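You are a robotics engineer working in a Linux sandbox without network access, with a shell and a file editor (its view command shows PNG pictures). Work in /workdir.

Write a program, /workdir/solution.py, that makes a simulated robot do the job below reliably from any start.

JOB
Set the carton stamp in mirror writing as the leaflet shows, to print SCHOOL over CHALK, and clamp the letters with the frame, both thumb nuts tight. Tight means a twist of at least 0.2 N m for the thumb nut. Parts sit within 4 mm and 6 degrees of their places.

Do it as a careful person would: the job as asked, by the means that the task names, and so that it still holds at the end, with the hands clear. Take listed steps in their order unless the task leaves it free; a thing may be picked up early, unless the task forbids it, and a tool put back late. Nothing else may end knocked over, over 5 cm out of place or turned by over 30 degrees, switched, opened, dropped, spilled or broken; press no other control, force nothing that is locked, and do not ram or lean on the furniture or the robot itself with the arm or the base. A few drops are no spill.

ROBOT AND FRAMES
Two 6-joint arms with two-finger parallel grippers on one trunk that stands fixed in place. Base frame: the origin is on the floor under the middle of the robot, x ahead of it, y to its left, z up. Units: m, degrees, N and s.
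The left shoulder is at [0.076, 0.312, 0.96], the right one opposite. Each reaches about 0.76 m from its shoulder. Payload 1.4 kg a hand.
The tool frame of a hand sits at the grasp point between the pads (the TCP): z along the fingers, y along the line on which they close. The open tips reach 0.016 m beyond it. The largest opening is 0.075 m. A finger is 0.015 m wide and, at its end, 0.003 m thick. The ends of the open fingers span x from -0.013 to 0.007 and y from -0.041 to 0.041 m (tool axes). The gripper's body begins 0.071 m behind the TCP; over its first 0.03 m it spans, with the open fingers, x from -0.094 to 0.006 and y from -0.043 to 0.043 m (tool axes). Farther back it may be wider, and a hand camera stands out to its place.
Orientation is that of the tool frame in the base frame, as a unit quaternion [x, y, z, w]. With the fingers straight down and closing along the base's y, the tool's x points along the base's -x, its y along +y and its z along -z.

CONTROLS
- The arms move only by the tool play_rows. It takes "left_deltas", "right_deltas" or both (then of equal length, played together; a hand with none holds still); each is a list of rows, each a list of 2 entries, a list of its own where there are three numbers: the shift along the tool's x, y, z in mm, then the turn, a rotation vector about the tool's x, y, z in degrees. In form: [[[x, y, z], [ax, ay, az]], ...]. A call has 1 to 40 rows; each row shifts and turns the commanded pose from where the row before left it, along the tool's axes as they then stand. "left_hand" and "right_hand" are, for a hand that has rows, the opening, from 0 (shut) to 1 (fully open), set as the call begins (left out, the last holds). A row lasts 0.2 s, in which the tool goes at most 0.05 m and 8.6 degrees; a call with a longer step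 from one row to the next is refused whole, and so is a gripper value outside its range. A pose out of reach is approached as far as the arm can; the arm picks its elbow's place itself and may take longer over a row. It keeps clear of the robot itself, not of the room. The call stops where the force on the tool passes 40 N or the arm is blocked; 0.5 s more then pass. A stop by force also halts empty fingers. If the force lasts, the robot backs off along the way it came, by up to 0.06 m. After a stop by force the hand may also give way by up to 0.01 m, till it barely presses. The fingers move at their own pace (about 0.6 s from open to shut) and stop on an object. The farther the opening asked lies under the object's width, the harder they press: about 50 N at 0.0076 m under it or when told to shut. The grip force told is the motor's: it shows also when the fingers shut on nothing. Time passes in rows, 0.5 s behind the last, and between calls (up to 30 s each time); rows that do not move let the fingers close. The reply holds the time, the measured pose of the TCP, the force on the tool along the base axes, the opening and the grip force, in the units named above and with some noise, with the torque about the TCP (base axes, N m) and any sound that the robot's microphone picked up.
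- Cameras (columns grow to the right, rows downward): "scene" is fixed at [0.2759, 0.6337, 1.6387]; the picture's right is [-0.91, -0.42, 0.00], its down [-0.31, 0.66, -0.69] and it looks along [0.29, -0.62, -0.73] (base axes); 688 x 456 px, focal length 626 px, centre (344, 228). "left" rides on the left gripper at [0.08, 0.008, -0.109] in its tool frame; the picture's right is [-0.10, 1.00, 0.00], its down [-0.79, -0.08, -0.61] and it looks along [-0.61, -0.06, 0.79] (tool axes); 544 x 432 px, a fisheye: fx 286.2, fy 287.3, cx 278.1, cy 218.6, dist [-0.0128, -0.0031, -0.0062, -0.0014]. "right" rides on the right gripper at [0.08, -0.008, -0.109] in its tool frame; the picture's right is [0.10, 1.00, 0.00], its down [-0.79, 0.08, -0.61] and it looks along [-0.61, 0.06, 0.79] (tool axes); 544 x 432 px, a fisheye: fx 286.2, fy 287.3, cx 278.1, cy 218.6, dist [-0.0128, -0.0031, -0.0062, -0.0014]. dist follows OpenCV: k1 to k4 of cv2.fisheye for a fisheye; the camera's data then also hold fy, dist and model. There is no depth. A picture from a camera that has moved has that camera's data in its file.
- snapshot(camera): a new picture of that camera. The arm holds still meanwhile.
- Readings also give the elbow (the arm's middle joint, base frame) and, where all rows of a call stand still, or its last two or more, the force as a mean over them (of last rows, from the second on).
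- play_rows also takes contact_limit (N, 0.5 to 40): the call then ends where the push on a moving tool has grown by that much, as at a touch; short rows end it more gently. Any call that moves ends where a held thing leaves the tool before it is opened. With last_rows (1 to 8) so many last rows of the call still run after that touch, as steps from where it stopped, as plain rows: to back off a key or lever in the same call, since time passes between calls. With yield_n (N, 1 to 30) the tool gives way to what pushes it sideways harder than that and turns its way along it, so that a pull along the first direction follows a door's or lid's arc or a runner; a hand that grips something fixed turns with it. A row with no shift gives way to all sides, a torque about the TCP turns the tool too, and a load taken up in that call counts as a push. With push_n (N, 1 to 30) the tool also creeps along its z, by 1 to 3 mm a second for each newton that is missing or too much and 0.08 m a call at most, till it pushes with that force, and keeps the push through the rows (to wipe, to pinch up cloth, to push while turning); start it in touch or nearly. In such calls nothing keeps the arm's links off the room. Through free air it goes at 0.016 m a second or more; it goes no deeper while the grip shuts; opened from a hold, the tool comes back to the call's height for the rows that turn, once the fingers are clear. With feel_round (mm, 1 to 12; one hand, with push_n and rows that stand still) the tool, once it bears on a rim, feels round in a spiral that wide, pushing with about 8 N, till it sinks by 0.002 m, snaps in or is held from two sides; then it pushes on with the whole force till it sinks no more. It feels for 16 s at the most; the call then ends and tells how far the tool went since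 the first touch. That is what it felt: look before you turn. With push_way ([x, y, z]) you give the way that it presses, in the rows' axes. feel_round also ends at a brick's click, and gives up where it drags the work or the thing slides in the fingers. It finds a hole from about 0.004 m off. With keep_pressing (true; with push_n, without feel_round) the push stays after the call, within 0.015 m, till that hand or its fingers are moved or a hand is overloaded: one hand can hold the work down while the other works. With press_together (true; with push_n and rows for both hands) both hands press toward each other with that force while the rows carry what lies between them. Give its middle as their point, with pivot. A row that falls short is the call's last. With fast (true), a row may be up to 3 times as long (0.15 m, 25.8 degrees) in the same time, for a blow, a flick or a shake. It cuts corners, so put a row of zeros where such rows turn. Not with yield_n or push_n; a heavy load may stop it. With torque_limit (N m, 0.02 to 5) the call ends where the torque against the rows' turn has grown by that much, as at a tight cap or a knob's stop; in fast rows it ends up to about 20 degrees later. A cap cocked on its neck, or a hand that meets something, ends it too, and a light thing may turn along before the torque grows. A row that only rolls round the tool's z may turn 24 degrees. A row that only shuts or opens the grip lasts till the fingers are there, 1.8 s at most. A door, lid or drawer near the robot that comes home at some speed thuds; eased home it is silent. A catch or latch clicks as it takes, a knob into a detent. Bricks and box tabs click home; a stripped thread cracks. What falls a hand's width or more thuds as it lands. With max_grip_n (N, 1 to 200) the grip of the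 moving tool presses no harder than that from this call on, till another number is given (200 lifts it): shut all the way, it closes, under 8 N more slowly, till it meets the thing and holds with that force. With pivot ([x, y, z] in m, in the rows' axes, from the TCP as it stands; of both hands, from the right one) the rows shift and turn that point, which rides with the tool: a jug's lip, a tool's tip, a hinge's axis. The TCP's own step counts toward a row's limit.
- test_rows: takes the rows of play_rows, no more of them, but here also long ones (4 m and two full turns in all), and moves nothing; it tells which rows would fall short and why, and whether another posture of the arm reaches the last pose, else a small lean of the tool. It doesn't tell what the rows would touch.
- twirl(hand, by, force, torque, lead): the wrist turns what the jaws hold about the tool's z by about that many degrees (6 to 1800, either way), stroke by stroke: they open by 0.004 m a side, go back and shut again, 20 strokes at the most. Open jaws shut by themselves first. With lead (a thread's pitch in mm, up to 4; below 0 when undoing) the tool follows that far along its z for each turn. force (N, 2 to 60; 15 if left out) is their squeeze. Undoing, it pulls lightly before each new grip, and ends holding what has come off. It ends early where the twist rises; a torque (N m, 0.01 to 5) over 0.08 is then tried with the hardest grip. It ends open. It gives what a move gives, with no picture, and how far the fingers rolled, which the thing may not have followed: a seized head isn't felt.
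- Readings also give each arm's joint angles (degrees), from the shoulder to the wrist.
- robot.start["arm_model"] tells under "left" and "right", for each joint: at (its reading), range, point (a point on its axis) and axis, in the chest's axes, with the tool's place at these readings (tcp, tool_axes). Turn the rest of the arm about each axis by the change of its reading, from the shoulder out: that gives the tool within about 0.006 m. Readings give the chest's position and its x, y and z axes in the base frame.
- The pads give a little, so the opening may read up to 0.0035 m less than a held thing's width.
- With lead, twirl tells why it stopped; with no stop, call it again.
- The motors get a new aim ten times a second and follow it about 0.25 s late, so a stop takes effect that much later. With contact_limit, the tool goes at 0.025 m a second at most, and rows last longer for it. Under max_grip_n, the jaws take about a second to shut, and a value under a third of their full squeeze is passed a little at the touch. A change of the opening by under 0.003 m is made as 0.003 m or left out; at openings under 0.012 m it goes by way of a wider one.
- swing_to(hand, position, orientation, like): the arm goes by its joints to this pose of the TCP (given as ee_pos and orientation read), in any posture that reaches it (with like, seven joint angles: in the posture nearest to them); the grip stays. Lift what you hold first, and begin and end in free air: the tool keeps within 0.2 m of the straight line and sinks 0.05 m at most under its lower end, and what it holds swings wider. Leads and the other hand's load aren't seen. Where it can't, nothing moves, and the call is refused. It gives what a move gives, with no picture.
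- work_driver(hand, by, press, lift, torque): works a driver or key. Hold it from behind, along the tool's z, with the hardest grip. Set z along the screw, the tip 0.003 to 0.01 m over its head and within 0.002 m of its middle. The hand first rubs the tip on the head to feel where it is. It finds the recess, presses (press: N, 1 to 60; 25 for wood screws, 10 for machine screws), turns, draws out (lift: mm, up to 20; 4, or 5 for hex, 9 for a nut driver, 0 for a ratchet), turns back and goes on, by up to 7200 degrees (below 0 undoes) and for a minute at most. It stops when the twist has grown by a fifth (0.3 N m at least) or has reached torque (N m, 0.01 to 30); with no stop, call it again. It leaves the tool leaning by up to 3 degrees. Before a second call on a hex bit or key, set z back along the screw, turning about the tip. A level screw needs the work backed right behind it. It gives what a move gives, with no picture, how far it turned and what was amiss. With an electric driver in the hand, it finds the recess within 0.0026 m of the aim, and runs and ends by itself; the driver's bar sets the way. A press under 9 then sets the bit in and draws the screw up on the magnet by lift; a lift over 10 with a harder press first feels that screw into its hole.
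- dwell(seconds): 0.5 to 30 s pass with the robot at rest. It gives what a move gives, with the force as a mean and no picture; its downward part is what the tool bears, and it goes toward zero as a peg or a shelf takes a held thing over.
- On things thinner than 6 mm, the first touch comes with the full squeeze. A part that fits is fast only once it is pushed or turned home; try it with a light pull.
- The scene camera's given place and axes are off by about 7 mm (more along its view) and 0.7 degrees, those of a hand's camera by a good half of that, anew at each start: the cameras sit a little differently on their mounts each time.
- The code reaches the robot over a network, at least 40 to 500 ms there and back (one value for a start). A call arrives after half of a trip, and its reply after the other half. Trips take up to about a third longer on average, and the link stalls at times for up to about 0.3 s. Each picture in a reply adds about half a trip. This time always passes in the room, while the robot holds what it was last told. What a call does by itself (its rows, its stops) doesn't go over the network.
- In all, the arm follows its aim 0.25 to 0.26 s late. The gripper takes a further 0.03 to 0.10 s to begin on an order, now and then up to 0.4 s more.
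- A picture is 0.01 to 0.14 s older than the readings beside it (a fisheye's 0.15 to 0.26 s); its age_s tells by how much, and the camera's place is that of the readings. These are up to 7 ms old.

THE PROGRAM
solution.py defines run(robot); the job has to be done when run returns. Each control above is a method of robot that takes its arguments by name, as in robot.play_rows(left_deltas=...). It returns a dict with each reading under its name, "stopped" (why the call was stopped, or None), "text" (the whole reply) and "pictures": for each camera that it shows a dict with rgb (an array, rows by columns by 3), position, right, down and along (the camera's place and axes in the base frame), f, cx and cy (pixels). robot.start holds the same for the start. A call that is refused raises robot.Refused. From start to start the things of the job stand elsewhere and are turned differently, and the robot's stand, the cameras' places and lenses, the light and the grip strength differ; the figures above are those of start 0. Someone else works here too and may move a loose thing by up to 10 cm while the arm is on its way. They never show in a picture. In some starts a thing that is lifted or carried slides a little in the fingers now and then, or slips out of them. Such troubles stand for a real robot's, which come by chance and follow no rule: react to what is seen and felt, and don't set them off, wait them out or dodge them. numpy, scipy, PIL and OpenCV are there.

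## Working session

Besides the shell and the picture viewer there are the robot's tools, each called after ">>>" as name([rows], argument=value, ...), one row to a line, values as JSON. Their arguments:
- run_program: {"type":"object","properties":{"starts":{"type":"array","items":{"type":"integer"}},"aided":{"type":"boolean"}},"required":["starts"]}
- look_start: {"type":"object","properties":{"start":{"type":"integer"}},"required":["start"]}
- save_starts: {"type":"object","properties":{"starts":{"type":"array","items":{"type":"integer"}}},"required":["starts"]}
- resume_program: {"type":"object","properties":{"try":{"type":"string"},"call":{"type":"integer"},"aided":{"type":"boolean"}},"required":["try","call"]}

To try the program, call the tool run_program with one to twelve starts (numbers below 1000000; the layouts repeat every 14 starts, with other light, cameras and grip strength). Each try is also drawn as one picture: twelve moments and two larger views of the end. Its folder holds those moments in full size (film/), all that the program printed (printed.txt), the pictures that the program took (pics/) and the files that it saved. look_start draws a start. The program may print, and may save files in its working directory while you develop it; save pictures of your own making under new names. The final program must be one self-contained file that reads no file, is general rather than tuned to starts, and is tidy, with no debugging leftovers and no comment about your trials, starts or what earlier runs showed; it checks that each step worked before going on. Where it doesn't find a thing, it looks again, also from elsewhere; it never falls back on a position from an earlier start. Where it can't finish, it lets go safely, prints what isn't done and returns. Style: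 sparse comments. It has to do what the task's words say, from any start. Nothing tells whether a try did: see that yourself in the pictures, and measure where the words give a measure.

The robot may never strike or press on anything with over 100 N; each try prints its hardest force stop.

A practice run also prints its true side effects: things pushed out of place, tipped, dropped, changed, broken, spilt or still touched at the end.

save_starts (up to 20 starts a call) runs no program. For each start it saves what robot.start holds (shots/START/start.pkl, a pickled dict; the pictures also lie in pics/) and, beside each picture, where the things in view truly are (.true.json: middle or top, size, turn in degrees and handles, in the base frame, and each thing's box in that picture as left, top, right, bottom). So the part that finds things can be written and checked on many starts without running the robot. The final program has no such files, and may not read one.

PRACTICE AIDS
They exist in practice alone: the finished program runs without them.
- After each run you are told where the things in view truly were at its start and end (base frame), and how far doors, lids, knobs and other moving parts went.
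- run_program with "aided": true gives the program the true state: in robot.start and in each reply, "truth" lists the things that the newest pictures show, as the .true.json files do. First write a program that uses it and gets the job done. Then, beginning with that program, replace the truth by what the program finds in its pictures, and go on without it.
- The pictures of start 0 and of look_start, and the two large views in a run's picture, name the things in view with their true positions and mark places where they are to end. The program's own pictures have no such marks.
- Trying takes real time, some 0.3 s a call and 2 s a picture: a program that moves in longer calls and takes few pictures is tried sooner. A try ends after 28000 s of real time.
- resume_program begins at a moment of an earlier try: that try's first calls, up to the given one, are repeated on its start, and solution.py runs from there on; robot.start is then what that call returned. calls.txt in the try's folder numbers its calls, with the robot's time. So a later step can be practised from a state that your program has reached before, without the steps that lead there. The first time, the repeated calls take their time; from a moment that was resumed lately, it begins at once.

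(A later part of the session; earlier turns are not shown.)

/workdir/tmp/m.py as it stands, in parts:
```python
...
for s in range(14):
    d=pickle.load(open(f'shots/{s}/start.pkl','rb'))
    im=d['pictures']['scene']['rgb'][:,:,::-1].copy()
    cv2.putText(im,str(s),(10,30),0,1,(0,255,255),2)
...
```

View /workdir/tmp/a.png

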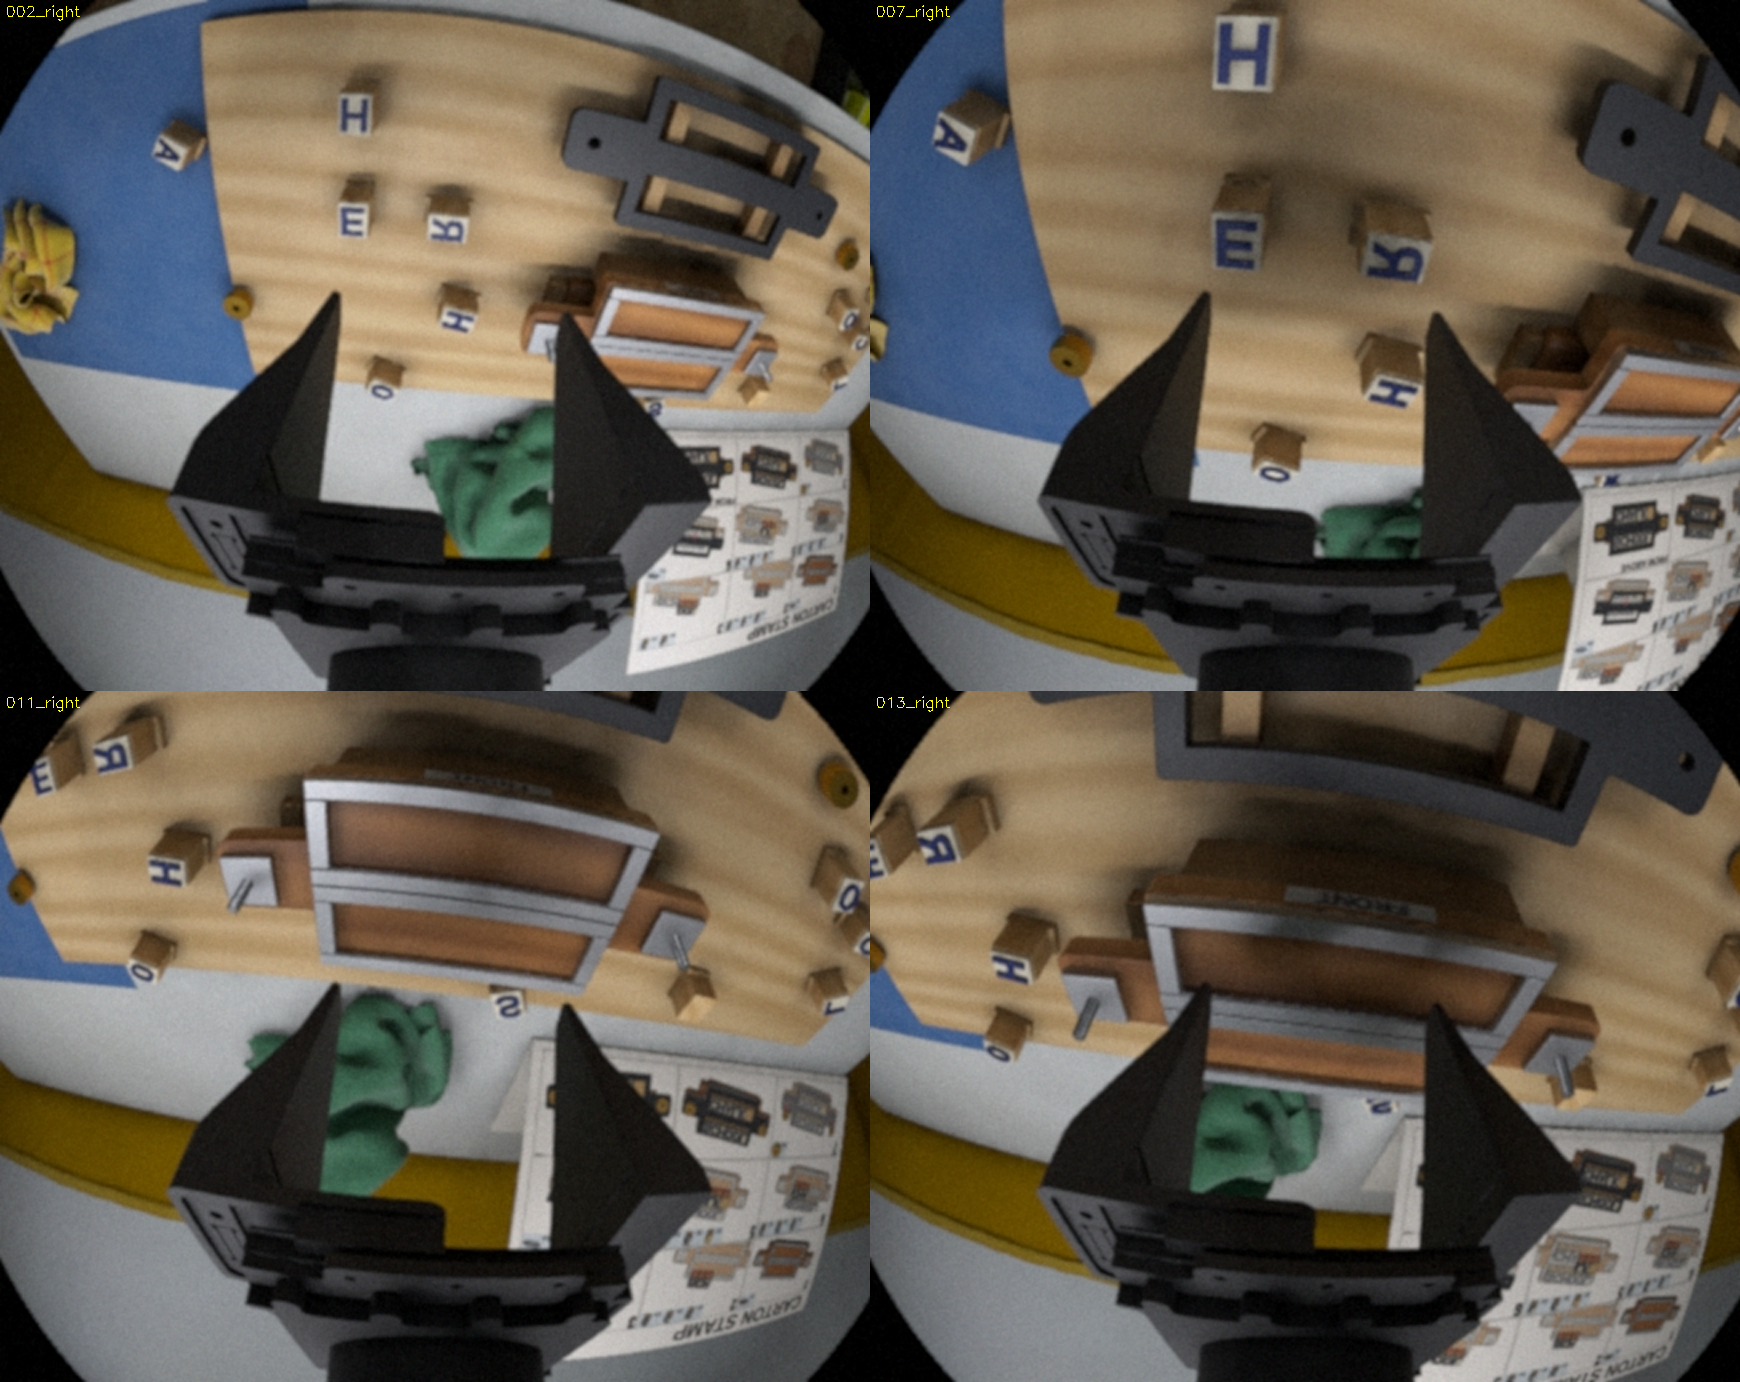

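View /workdir/tmp/b.png

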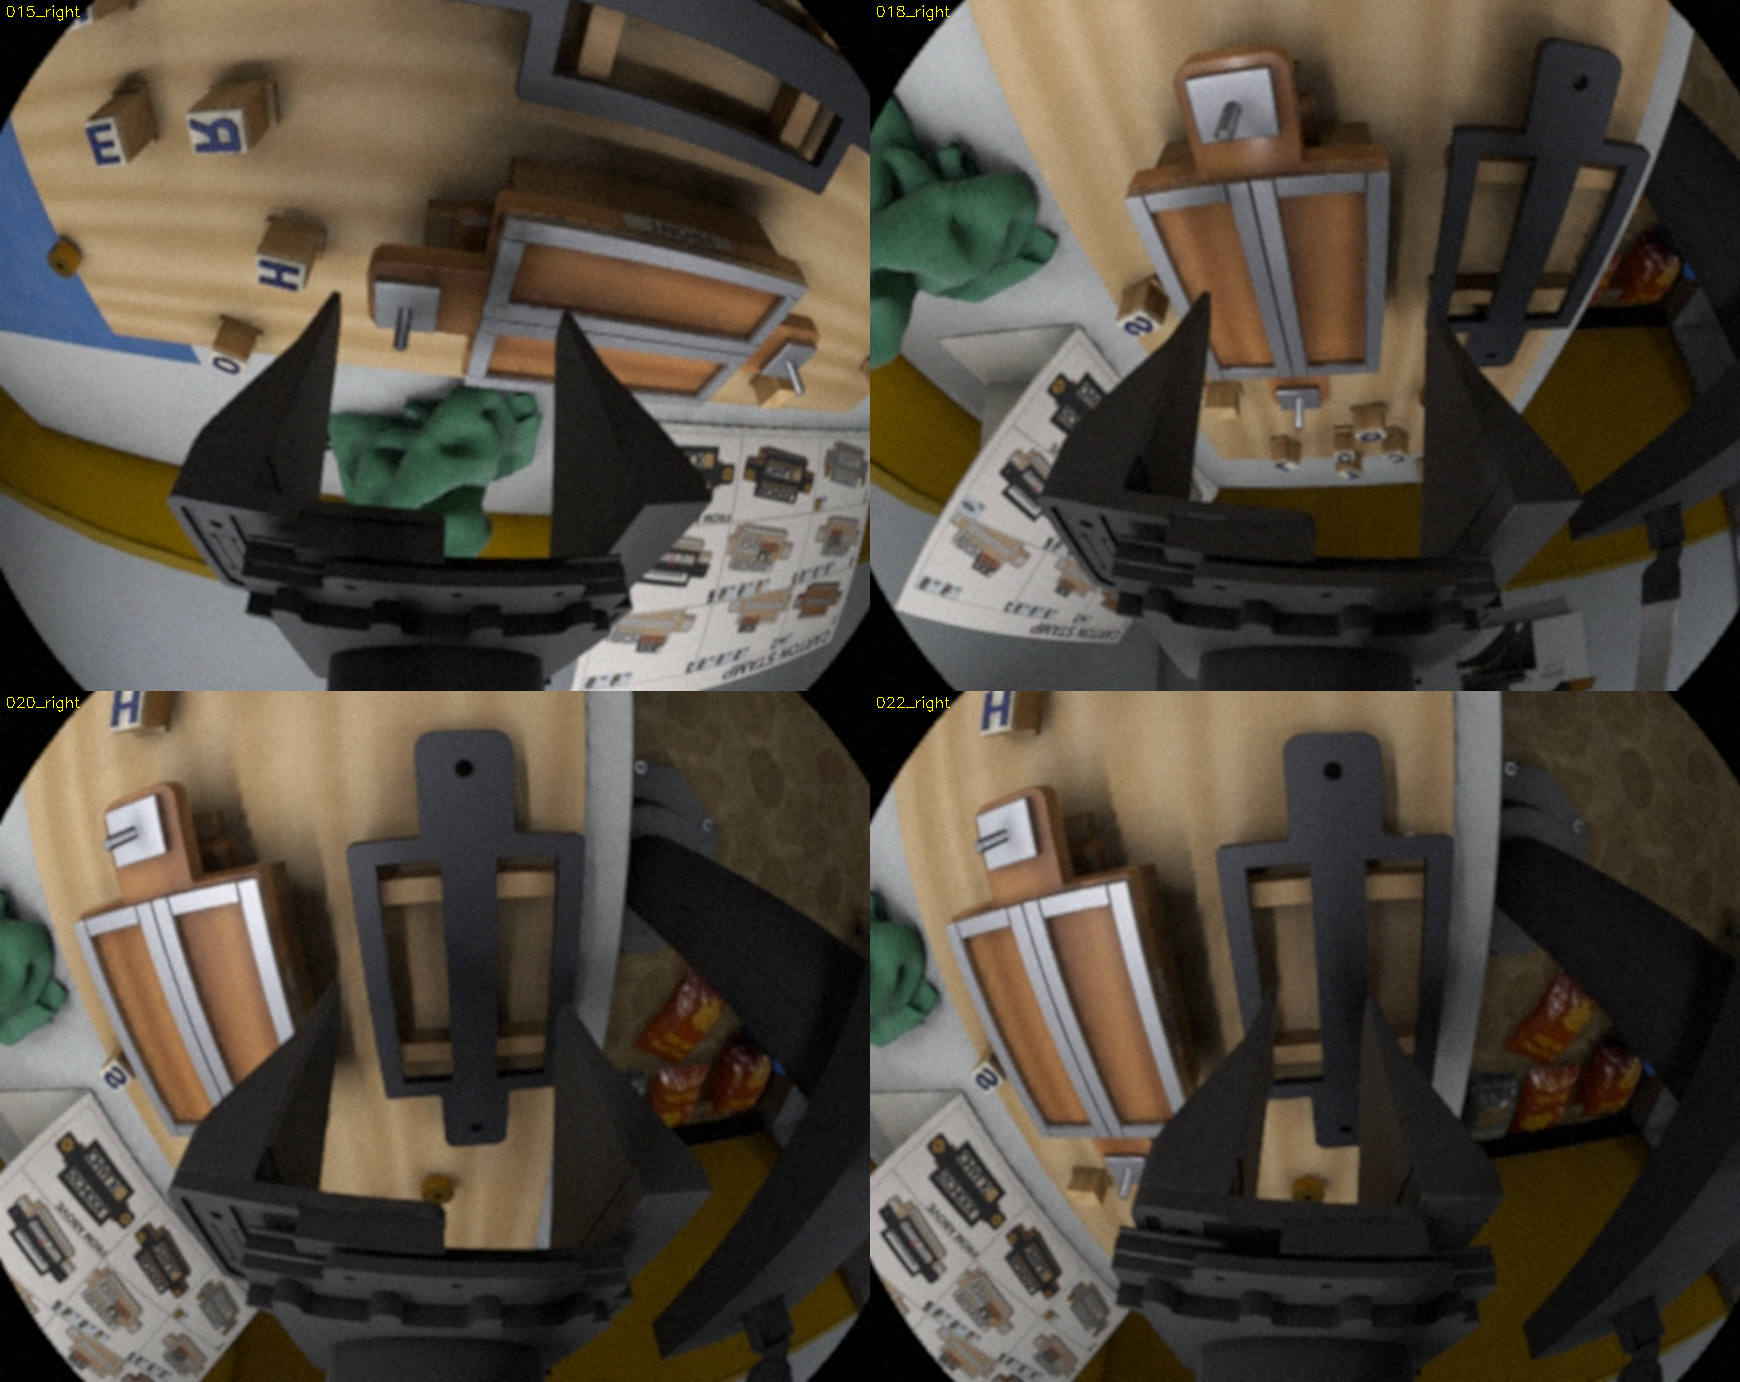

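```bash
cd /workdir; python3 - <<'E'
import pickle, numpy as np, cv2
ims=[]
for s in range(14):
    d=pickle.load(open(f'shots/{s}/start.pkl','rb'))
    for c in ['left','right']:
        p=d['pictures'][c]
        print(s,c,p['f'],p['fy'],p['cx'],p['cy'],p['dist'],p['rgb'].shape)
        im=p['rgb'][:,:,::-1].copy(); cv2.putText(im,f'{s}{c}',(10,30),0,1,(0,255,255),2); ims.append(im)
a=ims[2:14]
cv2.imwrite('tmp/a.png',np.vstack([np.hstack(a[i:i+4]) for i in range(0,12,4)]))
a=ims[14:26]
cv2.imwrite('tmp/b.png',np.vstack([np.hstack(a[i:i+4]) for i in range(0,12,4)]))
E
```

```text
0 left 286.2 287.3 278.1 218.6 [-0.0128 -0.0031 -0.0062 -0.0014] (432, 544, 3)
0 right 286.2 287.3 278.1 218.6 [-0.0128 -0.0031 -0.0062 -0.0014] (432, 544, 3)
1 left 286.2 287.3 278.1 218.6 [-0.0128 -0.0031 -0.0062 -0.0014] (432, 544, 3)
1 right 286.2 287.3 278.1 218.6 [-0.0128 -0.0031 -0.0062 -0.0014] (432, 544, 3)
2 left 286.2 287.3 278.1 218.6 [-0.0128 -0.0031 -0.0062 -0.0014] (432, 544, 3)
2 right 286.2 287.3 278.1 218.6 [-0.0128 -0.0031 -0.0062 -0.0014] (432, 544, 3)
3 left 286.2 287.3 278.1 218.6 [-0.0128 -0.0031 -0.0062 -0.0014] (432, 544, 3)
3 right 286.2 287.3 278.1 218.6 [-0.0128 -0.0031 -0.0062 -0.0014] (432, 544, 3)
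4 left 286.2 287.3 278.1 218.6 [-0.0128 -0.0031 -0.0062 -0.0014] (432, 544, 3)
4 right 286.2 287.3 278.1 218.6 [-0.0128 -0.0031 -0.0062 -0.0014] (432, 544, 3)
5 left 286.2 287.3 278.1 218.6 [-0.0128 -0.0031 -0.0062 -0.0014] (432, 544, 3)
5 right 286.2 287.3 278.1 218.6 [-0.0128 -0.0031 -0.0062 -0.0014] (432, 544, 3)
6 left 286.2 287.3 278.1 218.6 [-0.0128 -0.0031 -0.0062 -0.0014] (432, 544, 3)
6 right 286.2 287.3 278.1 218.6 [-0.0128 -0.0031 -0.0062 -0.0014] (432, 544, 3)
7 left 286.2 287.3 278.1 218.6 [-0.0128 -0.0031 -0.0062 -0.0014] (432, 544, 3)
7 right 286.2 287.3 278.1 218.6 [-0.0128 -0.0031 -0.0062 -0.0014] (432, 544, 3)
8 left 286.2 287.3 278.1 218.6 [-0.0128 -0.0031 -0.0062 -0.0014] (432, 544, 3)
8 right 286.2 287.3 278.1 218.6 [-0.0128 -0.0031 -0.0062 -0.0014] (432, 544, 3)
9 left 286.2 287.3 278.1 218.6 [-0.0128 -0.0031 -0.0062 -0.0014] (432, 544, 3)
9 right 286.2 287.3 278.1 218.6 [-0.0128 -0.0031 -0.0062 -0.0014] (432, 544, 3)
10 left 286.2 287.3 278.1 218.6 [-0.0128 -0.0031 -0.0062 -0.0014] (432, 544, 3)
10 right 286.2 287.3 278.1 218.6 [-0.0128 -0.0031 -0.0062 -0.0014] (432, 544, 3)
11 left 286.2 287.3 278.1 218.6 [-0.0128 -0.0031 -0.0062 -0.0014] (432, 544, 3)
11 right 286.2 287.3 278.1 218.6 [-0.0128 -0.0031 -0.0062 -0.0014] (432, 544, 3)
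12 left 286.2 287.3 278.1 218.6 [-0.0128 -0.0031 -0.0062 -0.0014] (432, 544, 3)
12 right 286.2 287.3 278.1 218.6 [-0.0128 -0.0031 -0.0062 -0.0014] (432, 544, 3)
13 left 286.2 287.3 278.1 218.6 [-0.0128 -0.0031 -0.0062 -0.0014] (432, 544, 3)
13 right 286.2 287.3 278.1 218.6 [-0.0128 -0.0031 -0.0062 -0.0014] (432, 544, 3)
```

View /workdir/tmp/a.png

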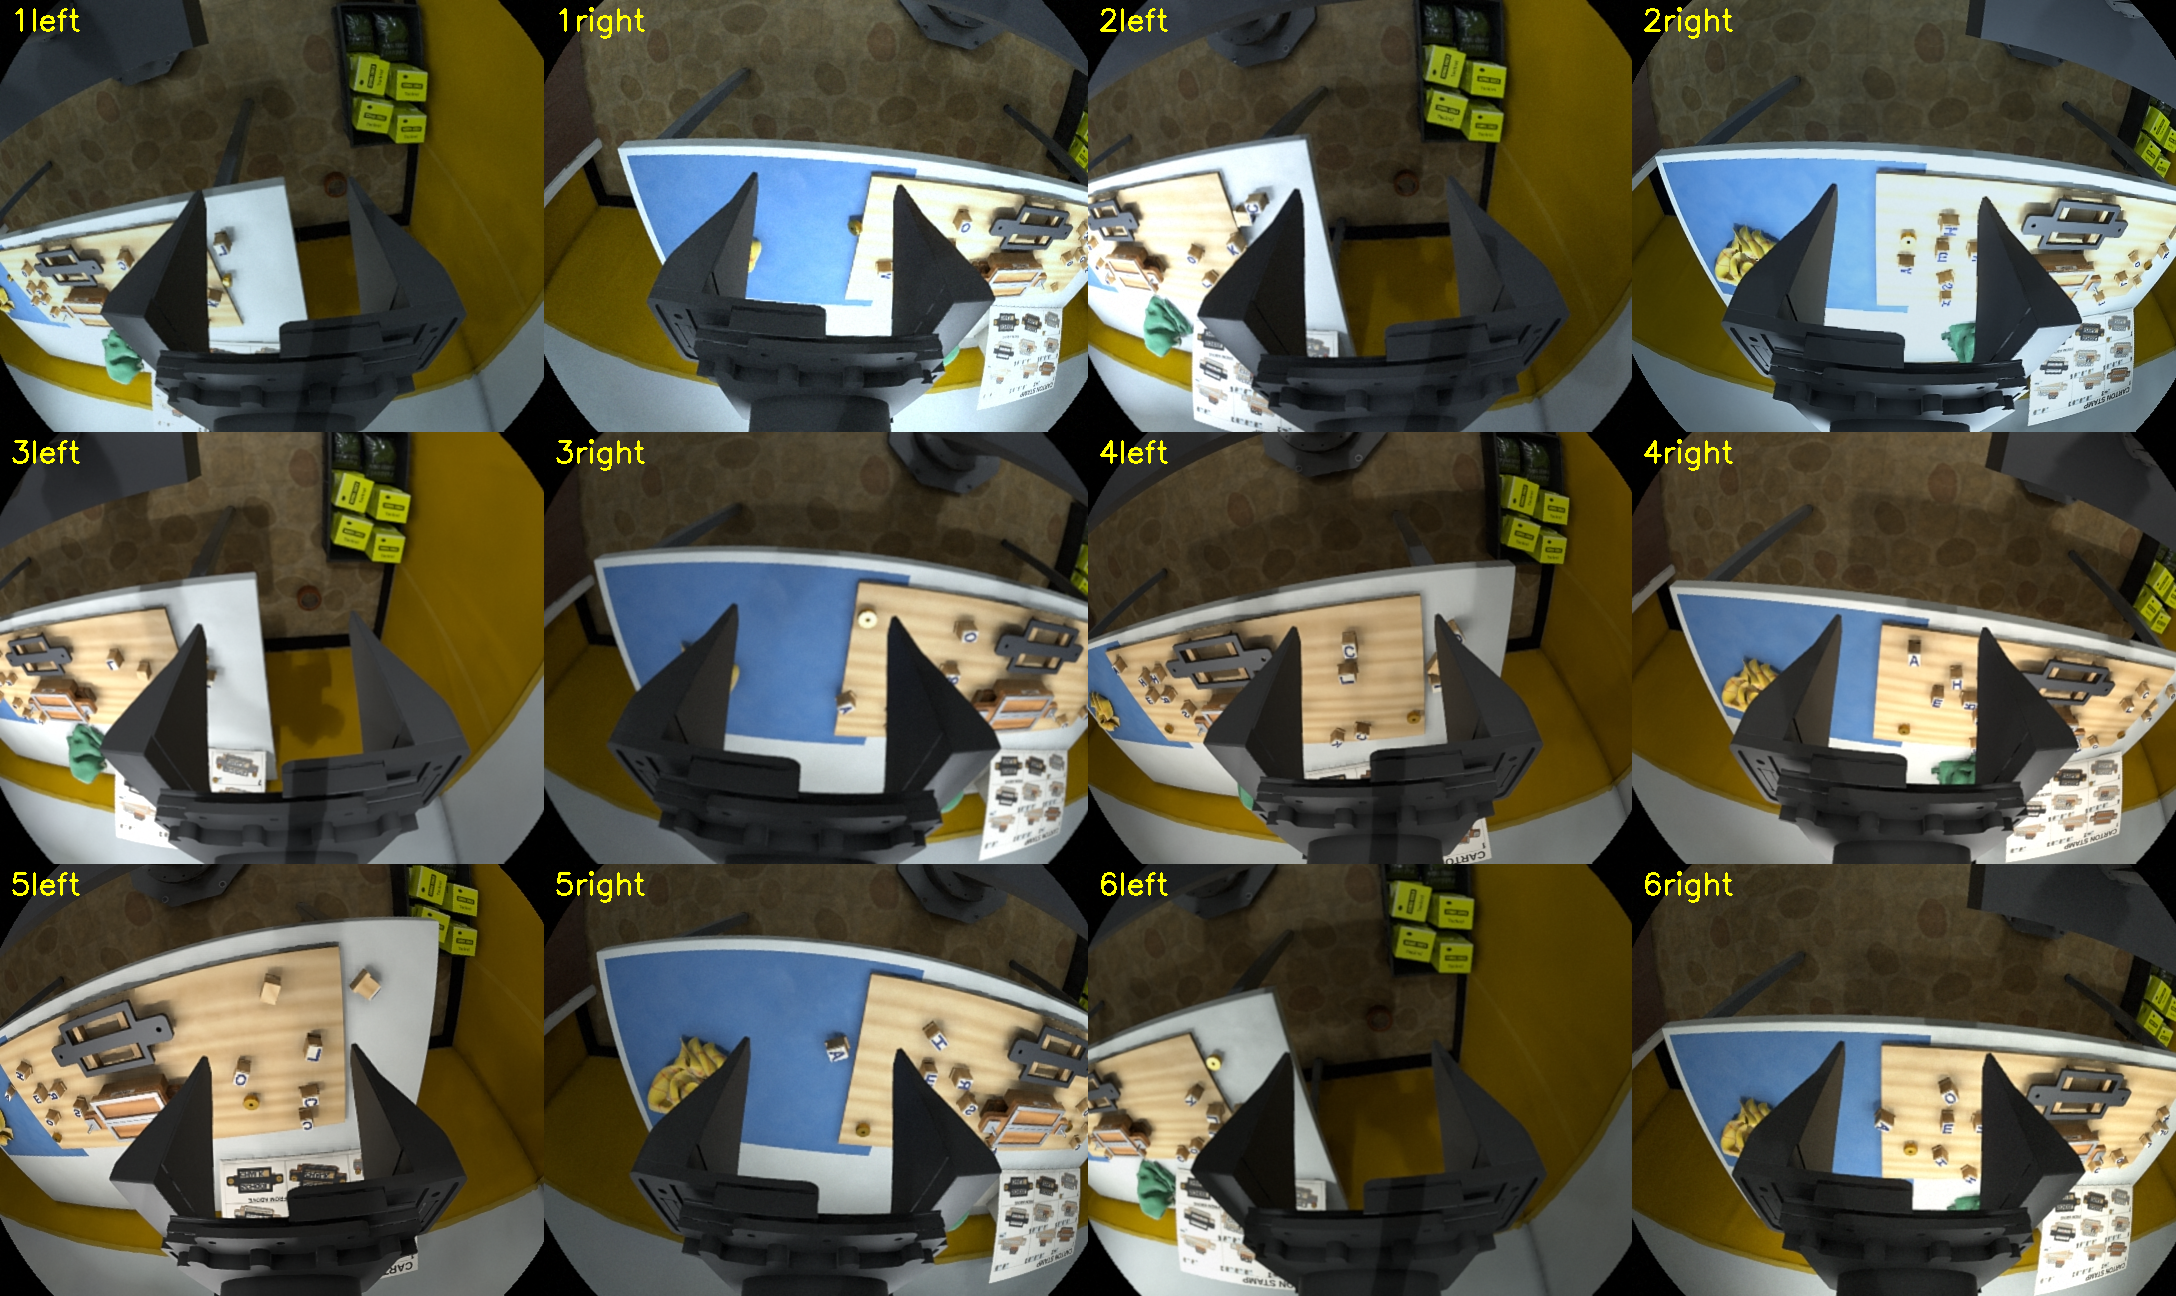

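```bash
cd /workdir; python3 - <<'E'
import pickle, numpy as np
from scipy.spatial.transform import Rotation as Rot
np.set_printoptions(precision=4,suppress=True,linewidth=150)
for s in [0,1,4,9]:
  d=pickle.load(open(f'shots/{s}/start.pkl','rb'))
  for h in ['left','right']:
    m=d['arm_model'][h]; P=np.array(m['point']);A=np.array(m['axis']); at=np.array(m['at'])
    # bring to zero config q=(0,0,0,90,90,90,0)
    q=np.array([0,0,0,90,90,90,0.])
    T=np.eye(4);out=[]
    for i in range(7):
        if i==2: continue
        out.append((T[:3,:3]@P[i]+T[:3,3],T[:3,:3]@A[i]))
        R=Rot.from_rotvec(A[i]/np.linalg.norm(A[i])*np.radians(q[i]-at[i])).as_matrix();S=np.eye(4);S[:3,:3]=R;S[:3,3]=P[i]-R@P[i]
        T=T@S
    if s in(0,4):
      for o in out: print(o)
    print(s,h,T[:3,:3]@m['tcp']+T[:3,3],(T[:3,:3]@np.array(m['tool_axes']).T).T.ravel())
    p=d['pictures'][h]; Rt=Rot.from_quat(d[h+'_orientation']).as_matrix()
    print('   cam',Rt.T@(p['position']-d[h+'_ee_pos']),(Rt.T@np.array([p['right'],p['down'],p['along']]).T).T.ravel())
E
```

```text
(array([ 0.06  ,  0.3   , -0.0409]), array([ 0.,  0., -1.]))
(array([0.08, 0.3 , 0.  ]), array([-0.,  1.,  0.]))
(array([0.08 , 0.3  , 0.264]), array([-0.,  1.,  0.]))
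(array([0.325, 0.3  , 0.324]), array([-0.,  1.,  0.]))
(array([0.3645, 0.3   , 0.2501]), array([1.    , 0.    , 0.0001]))
(array([0.325 , 0.3   , 0.2147]), array([-0.0001,  0.    ,  1.    ]))
0 left [0.2811 0.3    0.0837] [-1.     -0.0001 -0.0001 -0.0001  1.     -0.      0.0001 -0.     -1.    ]
   cam [ 0.0806  0.0075 -0.109 ] [-0.0963  0.9953  0.0006 -0.787  -0.0759 -0.6124 -0.6095 -0.0594  0.7905]
(array([ 0.06  , -0.3   , -0.0409]), array([0., 0., 1.]))
(array([ 0.08, -0.3 ,  0.  ]), array([-0.0001,  1.    ,  0.    ]))
(array([ 0.08  , -0.2999,  0.264 ]), array([-0.0001,  1.    , -0.    ]))
(array([ 0.325 , -0.2999,  0.324 ]), array([-0.0001,  1.    ,  0.    ]))
(array([ 0.3645, -0.3   ,  0.25  ]), array([-1.0001, -0.0001,  0.0001]))
(array([ 0.325 , -0.3   ,  0.2147]), array([-0.0001, -0.0001, -1.    ]))
0 right [ 0.281  -0.3     0.0837] [-1.     -0.      0.     -0.0001  1.     -0.0001 -0.0001 -0.0001 -1.    ]
   cam [ 0.0793 -0.0077 -0.1102] [ 0.0988  0.9951  0.0012 -0.7871  0.0789 -0.6118 -0.6089  0.0595  0.791 ]
1 left [0.281  0.3    0.0837] [-1.     -0.     -0.0001 -0.0001  1.      0.      0.0001  0.     -1.    ]
   cam [ 0.0805  0.0075 -0.1089] [-0.0984  0.9952 -0.0003 -0.7861 -0.078  -0.6131 -0.6102 -0.0599  0.7899]
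1 right [ 0.2809 -0.3     0.0837] [-1.     -0.0001  0.0001 -0.0001  1.      0.0001 -0.      0.0001 -1.    ]
   cam [ 0.0794 -0.0077 -0.11  ] [ 0.097   0.9953  0.0002 -0.7871  0.0768 -0.612  -0.6091  0.0592  0.7908]
(array([ 0.06  ,  0.3   , -0.0409]), array([ 0.,  0., -1.]))
(array([ 0.08,  0.3 , -0.  ]), array([-0.0001,  1.    ,  0.    ]))
(array([0.0801, 0.3   , 0.264 ]), array([-0.0001,  1.    ,  0.    ]))
(array([0.325 , 0.2999, 0.3241]), array([-0.0001,  1.    ,  0.    ]))
(array([0.3645, 0.3   , 0.25  ]), array([ 1.    ,  0.0001, -0.    ]))
(array([0.325 , 0.3   , 0.2148]), array([0., 0., 1.]))
4 left [0.2811 0.3001 0.0837] [-1.     -0.0001  0.0001 -0.0001  1.     -0.     -0.     -0.     -1.    ]
   cam [ 0.0804  0.0072 -0.1091] [-0.0969  0.9953 -0.0009 -0.7873 -0.0772 -0.6118 -0.609  -0.0586  0.7911]
(array([ 0.06  , -0.3   , -0.0409]), array([0., 0., 1.]))
(array([ 0.08  , -0.2999,  0.    ]), array([-0.,  1.,  0.]))
(array([ 0.08 , -0.3  ,  0.264]), array([-0.,  1.,  0.]))
(array([ 0.3251, -0.3   ,  0.324 ]), array([-0.,  1., -0.]))
(array([ 0.3646, -0.3   ,  0.25  ]), array([-1.    , -0.0001,  0.0001]))
(array([ 0.325 , -0.3   ,  0.2147]), array([-0.0001, -0.0001, -1.    ]))
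4 right [ 0.2809 -0.3     0.0836] [-1.     -0.0001  0.0001 -0.0001  1.     -0.0001 -0.0001 -0.0001 -1.    ]
   cam [ 0.0793 -0.0077 -0.1102] [ 0.0986  0.9951 -0.0009 -0.7876  0.0774 -0.6113 -0.6083  0.0611  0.7914]
9 left [0.281  0.3001 0.0837] [-1.      0.0001  0.      0.      1.      0.     -0.      0.     -1.    ]
   cam [ 0.0805  0.0078 -0.1088] [-0.098   0.9952  0.0003 -0.7862 -0.0771 -0.613  -0.6101 -0.0604  0.79  ]
9 right [ 0.281  -0.3     0.0837] [-1.      0.0001  0.0001  0.0001  1.     -0.     -0.0001 -0.     -1.    ]
   cam [ 0.0793 -0.0077 -0.1101] [ 0.0973  0.9953  0.0007 -0.7879  0.0774 -0.6109 -0.6081  0.0589  0.7917]
```

```bash
mkdir -p /workdir/dev; cd /workdir/dev; cat > kin.py <<'E'
import numpy as np
from scipy.spatial.transform import Rotation as Rot

SIDE = {'left': 1.0, 'right': -1.0}
UPPER, FORE, KINK, WRIST, HAND, OFFSET = 0.264, np.hypot(0.245, 0.06), np.arctan2(0.06, 0.245), 0.074, 0.1663, 0.044
Q_LOW = np.radians([-148, -88, 14, -88, 2, -118])
Q_HIGH = np.radians([148, 118, 175, 88, 178, 118])

def rx(a): c, s = np.cos(a), np.sin(a); return np.array([[1, 0, 0], [0, c, -s], [0, s, c]])
def ry(a): c, s = np.cos(a), np.sin(a); return np.array([[c, 0, s], [0, 1, 0], [-s, 0, c]])
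def rz(a): c, s = np.cos(a), np.sin(a); return np.array([[c, -s, 0], [s, c, 0], [0, 0, 1]])
def tf(R=None, p=(0, 0, 0)):
    T = np.eye(4)
    if R is not None: T[:3, :3] = R
    T[:3, 3] = p
    return T
def inv(T): return tf(T[:3, :3].T, -T[:3, :3].T @ T[:3, 3])
DOWN = np.diag([-1.0, 1.0, -1.0])

def fk(side, q, frames=False):
    """q in right-arm convention"""
    T = tf(rz(q[0]), (0.06, 0.3 * SIDE[side], 0.96)); F=[T]
    T = T @ tf(ry(q[1]), (0.02, 0, 0)); F.append(T)
    T = T @ tf(ry(q[2] - np.pi / 2), (0, 0, UPPER)); F.append(T)
    T = T @ tf(ry(q[3] - np.pi / 2), (0.245, 0, 0.06)); F.append(T)
    T = T @ tf(rx(np.pi / 2 - q[4]), (0, 0, -WRIST)); F.append(T)
    T = T @ tf(rz(-q[5])); F.append(T)
    T = T @ tf(DOWN, (-OFFSET, 0, -HAND))
    return (T,F) if frames else T

def ik(side, T):
    x, z = T[:3, 0], T[:3, 2]
    w = T[:3, 3] - HAND * z - OFFSET * x - (0.06, 0.3 * SIDE[side], 0.96)
    az = np.arctan2(w[1], w[0])
    R = rz(-az) @ T[:3, :3] @ DOWN
    pitch = np.arctan2(R[0, 2], R[2, 2])
    lean = -np.arcsin(np.clip(R[1, 2], -1, 1))
    roll = np.arctan2(R[1, 0], R[1, 1])
    r, h = np.hypot(w[0], w[1]) - 0.02 + WRIST * np.sin(pitch), w[2] + WRIST * np.cos(pitch)
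    d = np.hypot(r, h)
    bend = np.arccos(np.clip((d * d - UPPER ** 2 - FORE ** 2) / (2 * UPPER * FORE), -1, 1))
    shoulder = np.arctan2(r, h) - np.arctan2(FORE * np.sin(bend), UPPER + FORE * np.cos(bend))
    elbow = bend + KINK
    return np.array([az, shoulder, elbow, pitch - shoulder - elbow + np.pi, np.pi / 2 - lean, -roll]), UPPER + FORE - d

def joints(r, side):
    q = np.radians(r[side + '_joint angles'])[[0, 1, 3, 4, 5, 6]]
    if side == 'left':
        q[0], q[4], q[5] = -q[0], np.pi - q[4], -q[5]
    return q

def pose(r, h):
    return tf(Rot.from_quat(r[h+'_orientation']).as_matrix(), r[h+'_ee_pos'])
def tool(p, yaw=0, pitch=0, roll=0):
    return tf(rz(np.radians(yaw)) @ rx(np.radians(roll)) @ ry(-np.radians(pitch)) @ DOWN, p)
E
python3 - <<'E'
from kin import *
import pickle
np.set_printoptions(precision=2,suppress=True,linewidth=150)
log=pickle.load(open('../runs/004_start0/log.pkl','rb'))
for r in log:
    if 'time_s' not in r: continue
    for h in ['right'] if r is not log[0] else ['left','right']:
        q=joints(r,h);T=pose(r,h);F=fk(h,q)
        print(np.degrees(q),np.degrees(ik(h,T)[0]-q),(F[:3,3]-T[:3,3])*1000,ik(h,T)[1])
E
```

```text
[35.4  4.8 97.  77.9 89.5 35.4] [ 0.03  0.01 -0.04 -0.01  0.03  0.03] [-0.12 -0.17 -0.05] 0.13013006341636285
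[-0.3 26.4 82.1 61.7 89.8 -0.2] [ 0.06  0.05  0.05 -0.05  0.05  0.09] [ 0.   -0.3   0.55] 0.08917682284530304
[-0.2 26.4 82.1 61.6 89.8 -0.2] [ 0.01  0.1  -0.    0.05  0.05  0.02] [0.23 0.08 0.64] 0.08905513769935547
[-0.2 26.4 82.1 61.6 89.8 -0.2] [ 0.01  0.1  -0.    0.05  0.05  0.02] [0.23 0.08 0.64] 0.08905513769935547
[-3.6 43.9 79.2 46.9 89.7 -3.4] [-0.   -0.06 -0.01  0.08  0.04  0.05] [ 0.16  0.07 -0.49] 0.081842243472881
[-3.5 40.8 68.1 61.9 89.8 -3.3] [ 0.    0.01 -0.05  0.07  0.    0.05] [ 0.05 -0.04 -0.19] 0.056825288315698386
[20.9 52.1 50.9 57.6 96.7 19.5] [0.   0.02 0.02 0.09 0.1  0.13] [0.34 0.31 0.34] 0.026884956721890618
[21.5 50.2 66.2 46.2 96.9 20.2] [-0.02 -0.05 -0.05  0.09 -0.11  0.01] [ 0.09 -0.12 -0.55] 0.05299779279769762
[12.6 43.  76.4 42.  94.6 11.9] [-0.04 -0.04  0.13 -0.07 -0.05  0.04] [0.26 0.17 0.22] 0.07547942426010762
[ 14.6  49.   60.4  61.4  72.1 -63.4] [ 0.   -0.12  0.2  -0.02 -0.05 -0.09] [ 0.61  0.02 -0.04] 0.0425135021240296
[ 28.4  39.7  79.9  60.7  89.8 -52. ] [-0.03  0.03  0.04  0.01  0.05  0.03] [0.17 0.46 0.3 ] 0.08368115282134198
[ 28.4  39.6  80.1  60.7  90.1 -51.8] [ 0.   -0.02 -0.01 -0.04 -0.03  0.02] [-0.15 -0.2  -0.1 ] 0.08404810017292713
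[ 28.4  39.6  80.1  60.7  90.  -51.8] [-0.05  0.07 -0.23  0.21  0.09 -0.03] [-0.49  0.45 -0.56] 0.08351239813282307
```

```bash
cd /workdir; cat > dev/exp_common.py <<'E'
import pickle, time
np.set_printoptions(precision=3,suppress=True,linewidth=150)
def rows(A,B,step=0.03,ang=6):
    rv=Rot.from_matrix(A[:3,:3].T@B[:3,:3]).as_rotvec()
    n=max(1,int(np.ceil(max(np.linalg.norm(B[:3,3]-A[:3,3])/step,np.degrees(np.linalg.norm(rv))/ang))))
    out=[];R=A[:3,:3]
    for i in range(n):
        out.append([list(map(float,R.T@(B[:3,3]-A[:3,3])/n*1000)),list(map(float,np.degrees(rv)/n))])
        R=R@Rot.from_rotvec(rv/n).as_matrix()
    return out
class X:
    def __init__(s,robot):
        s.robot=robot; s.C={h:pose(robot.start,h) for h in SIDE}; s.last=robot.start; s.log=[]
    def go(s,h,B,step=0.03,ang=6,still=0,**k):
        q,m=ik(h,B)
        if m<0.003 or (q<Q_LOW).any() or (q>Q_HIGH).any():
            print('unreachable',B[:3,3],np.degrees(q),m); return None
        r=s.robot.play_rows(**{h+'_deltas':rows(s.C[h],B,step,ang)+[[[0,0,0],[0,0,0]]]*still},**k); s.C[h]=B; s.last=r
        M=pose(r,h)
        print(h,'goal',B[:3,3],'err mm',np.round((M[:3,3]-B[:3,3])*1000,1),'dq',np.degrees(joints(r,h)-q),r['stopped'],r[h+'_force'],r[h+'_grip_width'],r['time_s'])
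        return r
    def snap(s,c):
        r=s.robot.snapshot(camera=c); s.log.append(dict(cam=c,pic=r['pictures'][c],read={k:v for k,v in s.last.items() if k not in('pictures',)},truth=r.get('truth'),cmd=dict(s.C))); return r
    def save(s): pickle.dump(s.log,open('log.pkl','wb'))
E
cat > dev/e2.py <<'E'
def run(robot):
    x=X(robot)
    tr=robot.start['truth']
    F=np.array([t['centre'] for t in tr if t['name']=='clamp frame'][0]); F[2]=0
    H=F+[0.13,0,0]
    for h in ['right','left']:
        s=SIDE[h]
        home=x.C[h]
        x.go(h,tool(H+[-0.1,0.2*s,0.95],0,10)); x.snap(h)
        for p,yaw,pitch in [([0,0.2*s,0.9],0,20),([0,0.2*s,0.83],0,15),([0.0,0.1*s,0.86],0,15),([0.03,0,0.9],0,25),([0.03,0,0.85],0,25),([0.04,0,0.84],0,38),([0.02,0,0.87],-30*s,25),([0.0,0.05*s,0.85],-60*s,30),([0.0,0.06*s,0.85],-90*s,30),([0.0,0.0,0.85],-90*s,35),([-0.02,0.05*s,0.85],-90*s,10),([-0.03,0.1*s,0.85],-120*s,10),([-0.13,0.0,0.86],-90*s,0),([-0.13,-0.05*s,0.83],-90*s,10),([-0.10,0.0,0.86],-45*s,10),([-0.08,0.0,0.86],0,10),([-0.08,0.0,0.84],0,30),([-0.03,0.0,0.86],30*s,25),([0.0,0.12*s,0.85],45*s,25)]:
            if x.go(h,tool(H+p,yaw,pitch),still=2) is not None: x.snap(h)
        x.go(h,tool(H+[-0.1,0.2*s,0.95],0,10)); 
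        x.go(h,home)
    x.snap('scene')
    x.save()
E
cat dev/kin.py dev/exp_common.py dev/e2.py > solution.py
```

```text
(no output)
```

>>> run_program(starts=[2,10], aided=true)

```text
start 2: the program ran to its end; ended at 54 s after 45 calls; force stops 0; side effects: none; picture: runs/005_start2/film.png
truly, at the start (base frame, m): letter s block middle [0.567, -0.39, 0.766], turned -153.0 degrees; letter c block middle [0.442, 0.204, 0.75], turned 105.0 degrees; letter h block middle [0.434, -0.407, 0.766], turned 179.0 degrees; letter o block middle [0.514, 0.065, 0.766], turned -37.0 degrees; letter o block middle [0.42, -0.35, 0.766], turned -90.0 degrees; letter l block middle [0.581, 0.068, 0.766], turned 25.0 degrees; letter c block middle [0.417, 0.234, 0.755], turned 2.0 degrees; letter h block middle [0.623, -0.382, 0.766], turned -91.0 degrees; letter a block middle [0.527, -0.467, 0.766], turned 179.0 degrees; letter l block middle [0.656, 0.04, 0.766], turned 39.0 degrees; letter k block middle [0.489, 0.175, 0.766], turned -72.0 degrees; blank block middle [0.604, 0.159, 0.764], turned 135.0 degrees; clamp frame middle [0.42, -0.17, 0.771], turned -90.0 degrees; thumb nut middle [0.545, 0.157, 0.758], turned 100.0 degrees; thumb nut middle [0.474, -0.467, 0.758], turned 128.0 degrees; letter e block middle [0.49, -0.41, 0.766], turned -90.0 degrees
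truly, at the end (base frame, m): letter s block middle [0.567, -0.39, 0.766], turned -153.0 degrees; letter c block middle [0.442, 0.204, 0.75], turned 105.0 degrees; letter h block middle [0.434, -0.407, 0.766], turned 179.0 degrees; letter o block middle [0.514, 0.065, 0.766], turned -37.0 degrees; letter o block middle [0.42, -0.35, 0.766], turned -90.0 degrees; letter l block middle [0.581, 0.068, 0.766], turned 25.0 degrees; letter c block middle [0.417, 0.234, 0.755], turned 2.0 degrees; letter h block middle [0.623, -0.382, 0.766], turned -91.0 degrees; letter a block middle [0.527, -0.467, 0.766], turned 179.0 degrees; letter l block middle [0.656, 0.04, 0.766], turned 39.0 degrees; letter k block middle [0.489, 0.175, 0.766], turned -72.0 degrees; blank block middle [0.604, 0.159, 0.764], turned 135.0 degrees; clamp frame middle [0.42, -0.17, 0.771], turned -90.0 degrees; thumb nut middle [0.545, 0.157, 0.758], turned 100.0 degrees; thumb nut middle [0.474, -0.467, 0.758], turned 128.0 degrees; letter e block middle [0.49, -0.41, 0.766], turned -90.0 degrees
 [ 0.119  0.499  1.416 -1.059  0.497  0.373] None [1.8, -0.7, -1.2] 0.0751 49.7
right goal [ 0.241 -0.487  0.992] err mm [ 4.2 -1.2 -2.9] dq [ 0.173  1.172 -0.573 -0.319 -0.281  0.26 ] None [1.3, -0.7, 0.5] 0.0751 52.2
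unreachable [0.45 0.03 0.95] [-33.726  55.942  27.695  88.02   84.467 -33.322] 0.003809992072139612
unreachable [0.55 0.03 0.9 ] [-29.642  70.143  13.761  78.542  80.261 -28.135] -0.019189354591737318
unreachable [0.55 0.03 0.83] [-28.882  77.676  13.761  75.36   82.818 -28.05 ] -0.018162718983634307
unreachable [ 0.55 -0.07  0.86] [-37.087  75.977  13.761  78.197  81.021 -36.136] -0.07962197811368465
unreachable [ 0.58 -0.17  0.9 ] [-43.83   74.222  13.761  73.425  72.982 -41.024] -0.14371109484560707
unreachable [ 0.58 -0.17  0.85] [-43.83   78.479  13.761  69.168  72.982 -41.024] -0.1319036841388318
unreachable [ 0.59 -0.17  0.84] [-45.474  80.315  13.761  57.208  63.965 -38.7  ] -0.09618361726433666
unreachable [ 0.57 -0.17  0.87] [-43.238  76.548  13.761  65.277  84.446 -12.036] -0.11438426114190192
unreachable [ 0.55 -0.12  0.85] [-39.18   77.533  13.761  60.353 100.237  18.228] -0.04491491990104224
unreachable [ 0.55 -0.11  0.85] [-36.679  77.47   13.761  69.741 113.641  49.304] -0.0644403996453281
unreachable [ 0.55 -0.17  0.85] [-39.966  78.582  13.761  63.441 116.079  44.346] -0.08462520459335177
unreachable [ 0.53 -0.12  0.85] [-42.749  77.555  13.761  81.859  97.326  46.813] -0.10971176637446722
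unreachable [ 0.52 -0.07  0.85] [-40.192  76.649  13.761  87.803  99.841  79.654] -0.07002203055749201
unreachable [ 0.42 -0.17  0.86] [-54.993  76.996  13.761  89.243  90.     35.007] -0.107281344146126
unreachable [ 0.42 -0.22  0.83] [-56.036  79.419  13.761  78.5    95.567  33.558] -0.10805879274809593
unreachable [ 0.45 -0.17  0.86] [-50.192  76.309  13.761  79.971  89.1    -5.113] -0.09341473506442521
unreachable [ 0.47 -0.17  0.86] [-47.915  76.523  13.761  82.977  82.596 -47.478] -0.10549048318699117
unreachable [ 0.47 -0.17  0.84] [-52.171  78.12   13.761  68.62   66.739 -48.12 ] -0.04616206266670253
unreachable [ 0.52 -0.17  0.86] [-48.21   77.089  13.761  83.707  65.562 -77.03 ] -0.12368029426525085
unreachable [ 0.55 -0.05  0.85] [-38.413  76.934  13.761  86.243  65.176 -82.739] -0.0729793110481568
unreachable [0.45 0.03 0.95] [-33.726  55.942  27.695  88.02   84.467 -33.322] 0.003809992072139612
left goal [0.282 0.438 0.992] err mm [0.1 0.  0. ] dq [-0.065  0.103 -0.068  0.069 -0.035 -0.05 ] None [-0.1, 0.5, -0.4] 0.0751 53.4

start 10: the program ran to its end; ended at 84 s after 81 calls; force stops 0; side effects: none; picture: runs/005_start10/film.png
truly, at the start (base frame, m): letter s block middle [0.513, -0.248, 0.766], turned 98.0 degrees; letter c block middle [0.54, 0.148, 0.766], turned -9.0 degrees; letter h block middle [0.598, -0.142, 0.766], turned -78.0 degrees; letter o block middle [0.477, 0.359, 0.755], turned -74.0 degrees; letter o block middle [0.565, -0.268, 0.766], turned 7.0 degrees; letter l block middle [0.451, 0.275, 0.766], turned -78.0 degrees; letter c block middle [0.585, 0.191, 0.766], turned -123.0 degrees; letter h block middle [0.594, -0.02, 0.766], turned -157.0 degrees; letter a block middle [0.43, -0.366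, 0.766], turned -12.0 degrees; letter l block middle [0.376, 0.215, 0.766], turned 152.0 degrees; letter k block middle [0.461, 0.173, 0.766], turned 50.0 degrees; blank block middle [0.416, 0.375, 0.753], turned 71.0 degrees; clamp frame middle [0.37, -0.02, 0.771], turned -90.0 degrees; thumb nut middle [0.589, 0.277, 0.758], turned -93.0 degrees; thumb nut middle [0.526, -0.362, 0.758], turned 46.0 degrees; letter e block middle [0.44, -0.26, 0.766], turned -90.0 degrees
truly, at the end (base frame, m): letter s block middle [0.513, -0.248, 0.766], turned 98.0 degrees; letter c block middle [0.54, 0.148, 0.766], turned -9.0 degrees; letter h block middle [0.598, -0.142, 0.766], turned -78.0 degrees; letter o block middle [0.477, 0.359, 0.755], turned -74.0 degrees; letter o block middle [0.565, -0.268, 0.766], turned 7.0 degrees; letter l block middle [0.451, 0.275, 0.766], turned -78.0 degrees; letter c block middle [0.585, 0.191, 0.766], turned -123.0 degrees; letter h block middle [0.594, -0.02, 0.766], turned -157.0 degrees; letter a block middle [0.43, -0.366, 0.766], turned -12.0 degrees; letter l block middle [0.376, 0.215, 0.766], turned 152.0 degrees; letter k block middle [0.461, 0.173, 0.766], turned 50.0 degrees; blank block middle [0.416, 0.375, 0.753], turned 71.0 degrees; clamp frame middle [0.37, -0.02, 0.771], turned -90.0 degrees; thumb nut middle [0.589, 0.277, 0.758], turned -93.0 degrees; thumb nut middle [0.526, -0.362, 0.758], turned 46.0 degrees; letter e block middle [0.44, -0.26, 0.766], turned -90.0 degrees
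6] None [-0.6, -0.7, 1.3] 0.075 49.4
left goal [0.5  0.08 0.86] err mm [ 0.7 -1.3  3.7] dq [-0.007 -0.317 -0.239  0.13   0.353  0.206] None [-5.4, 2.1, -0.6] 0.075 51.2
unreachable [ 0.53 -0.02  0.9 ] [-36.052  70.261  13.761  75.322  75.598 -33.414] -0.012452703899514694
unreachable [ 0.53 -0.02  0.85] [-36.052  70.256  24.525  64.563  75.598 -33.414] 0.002274745454526661
left goal [ 0.54 -0.02  0.84] err mm [-1.5  1.5  3.3] dq [ 0.217 -0.786  0.718 -0.05   0.678  0.451] None [-0.6, 0.9, 1.1] 0.075 53.1
left goal [ 0.52 -0.02  0.87] err mm [-1.2 -2.1  3.4] dq [-0.299 -0.965  1.218 -0.84  -0.447 -0.475] None [-5.3, 3.2, -1.2] 0.075 55.3
left goal [0.5  0.03 0.85] err mm [-1.9 -0.  -8. ] dq [-0.144  0.998 -0.068 -0.01  -0.243 -0.532] None [3.5, -2.0, -0.8] 0.075 57.6
left goal [0.5  0.04 0.85] err mm [-1.  -0.5  2.7] dq [-0.263 -1.057  1.352 -1.074 -0.396 -0.472] None [-4.3, 1.5, 0.5] 0.075 59.8
left goal [ 0.5  -0.02  0.85] err mm [-1.3  2.2  3. ] dq [ 0.043 -1.057  1.267 -0.269 -0.37   0.274] None [-4.7, 2.7, -0.8] 0.075 61.3
left goal [0.48 0.03 0.85] err mm [2.2 0.3 1.6] dq [ 0.209 -0.118 -0.095 -0.14   0.134  0.017] None [4.1, -2.0, 0.8] 0.075 63.3
left goal [0.47 0.08 0.85] err mm [-0.8 -1.  -5.9] dq [-0.203  1.291 -0.953  0.562 -0.1   -0.203] None [3.4, -1.9, 0.3] 0.075 65.4
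left goal [ 0.37 -0.02  0.86] err mm [0.6 1.5 3.3] dq [ 0.281 -1.13   1.107 -0.577  0.2    0.381] None [-3.9, 3.8, -0.9] 0.075 67.6
left goal [ 0.37 -0.07  0.83] err mm [1.5 0.4 4.3] dq [ 0.119 -0.279 -0.484  0.478 -0.258  0.147] None [-3.2, 3.4, 0.4] 0.075 69.1
left goal [ 0.4  -0.02  0.86] err mm [-1.1 -1.8 -5.2] dq [-0.284  0.981 -0.726  0.24   0.108  0.342] None [2.3, -4.4, 0.3] 0.075 71.7
left goal [ 0.42 -0.02  0.86] err mm [-2.1 -0.6  3.1] dq [-0.084 -0.715  0.657 -0.208  0.378  0.284] None [-4.1, 2.8, -1.5] 0.075 74.4
left goal [ 0.42 -0.02  0.84] err mm [-1.   2.3 -6.5] dq [ 0.255  0.874 -0.126  0.3    0.476 -0.056] None [2.0, -3.2, 0.1] 0.075 76.2
left goal [ 0.47 -0.02  0.86] err mm [ 0.1 -1.3  4.3] dq [-0.057 -0.298 -0.483  0.352  0.174  0.351] None [-5.1, 3.8, -0.6] 0.075 78.5
left goal [0.5  0.1  0.85] err mm [-0.7 -1.3 -7. ] dq [-0.209  1.301 -0.849  0.36  -0.077  0.041] None [3.6, -3.2, -0.3] 0.075 80.5
left goal [0.4  0.18 0.95] err mm [ 0.8 -1.1 -1. ] dq [-0.297  0.331 -0.211 -0.038 -0.408 -0.461] None [4.9, -1.1, 0.7] 0.075 82.8
left goal [0.323 0.227 0.993] err mm [ 2.2 -2.  -0.7] dq [-0.473  0.519 -0.49  -0.053 -0.471 -0.572] None [3.3, -1.4, 1.2] 0.075 84.1
```

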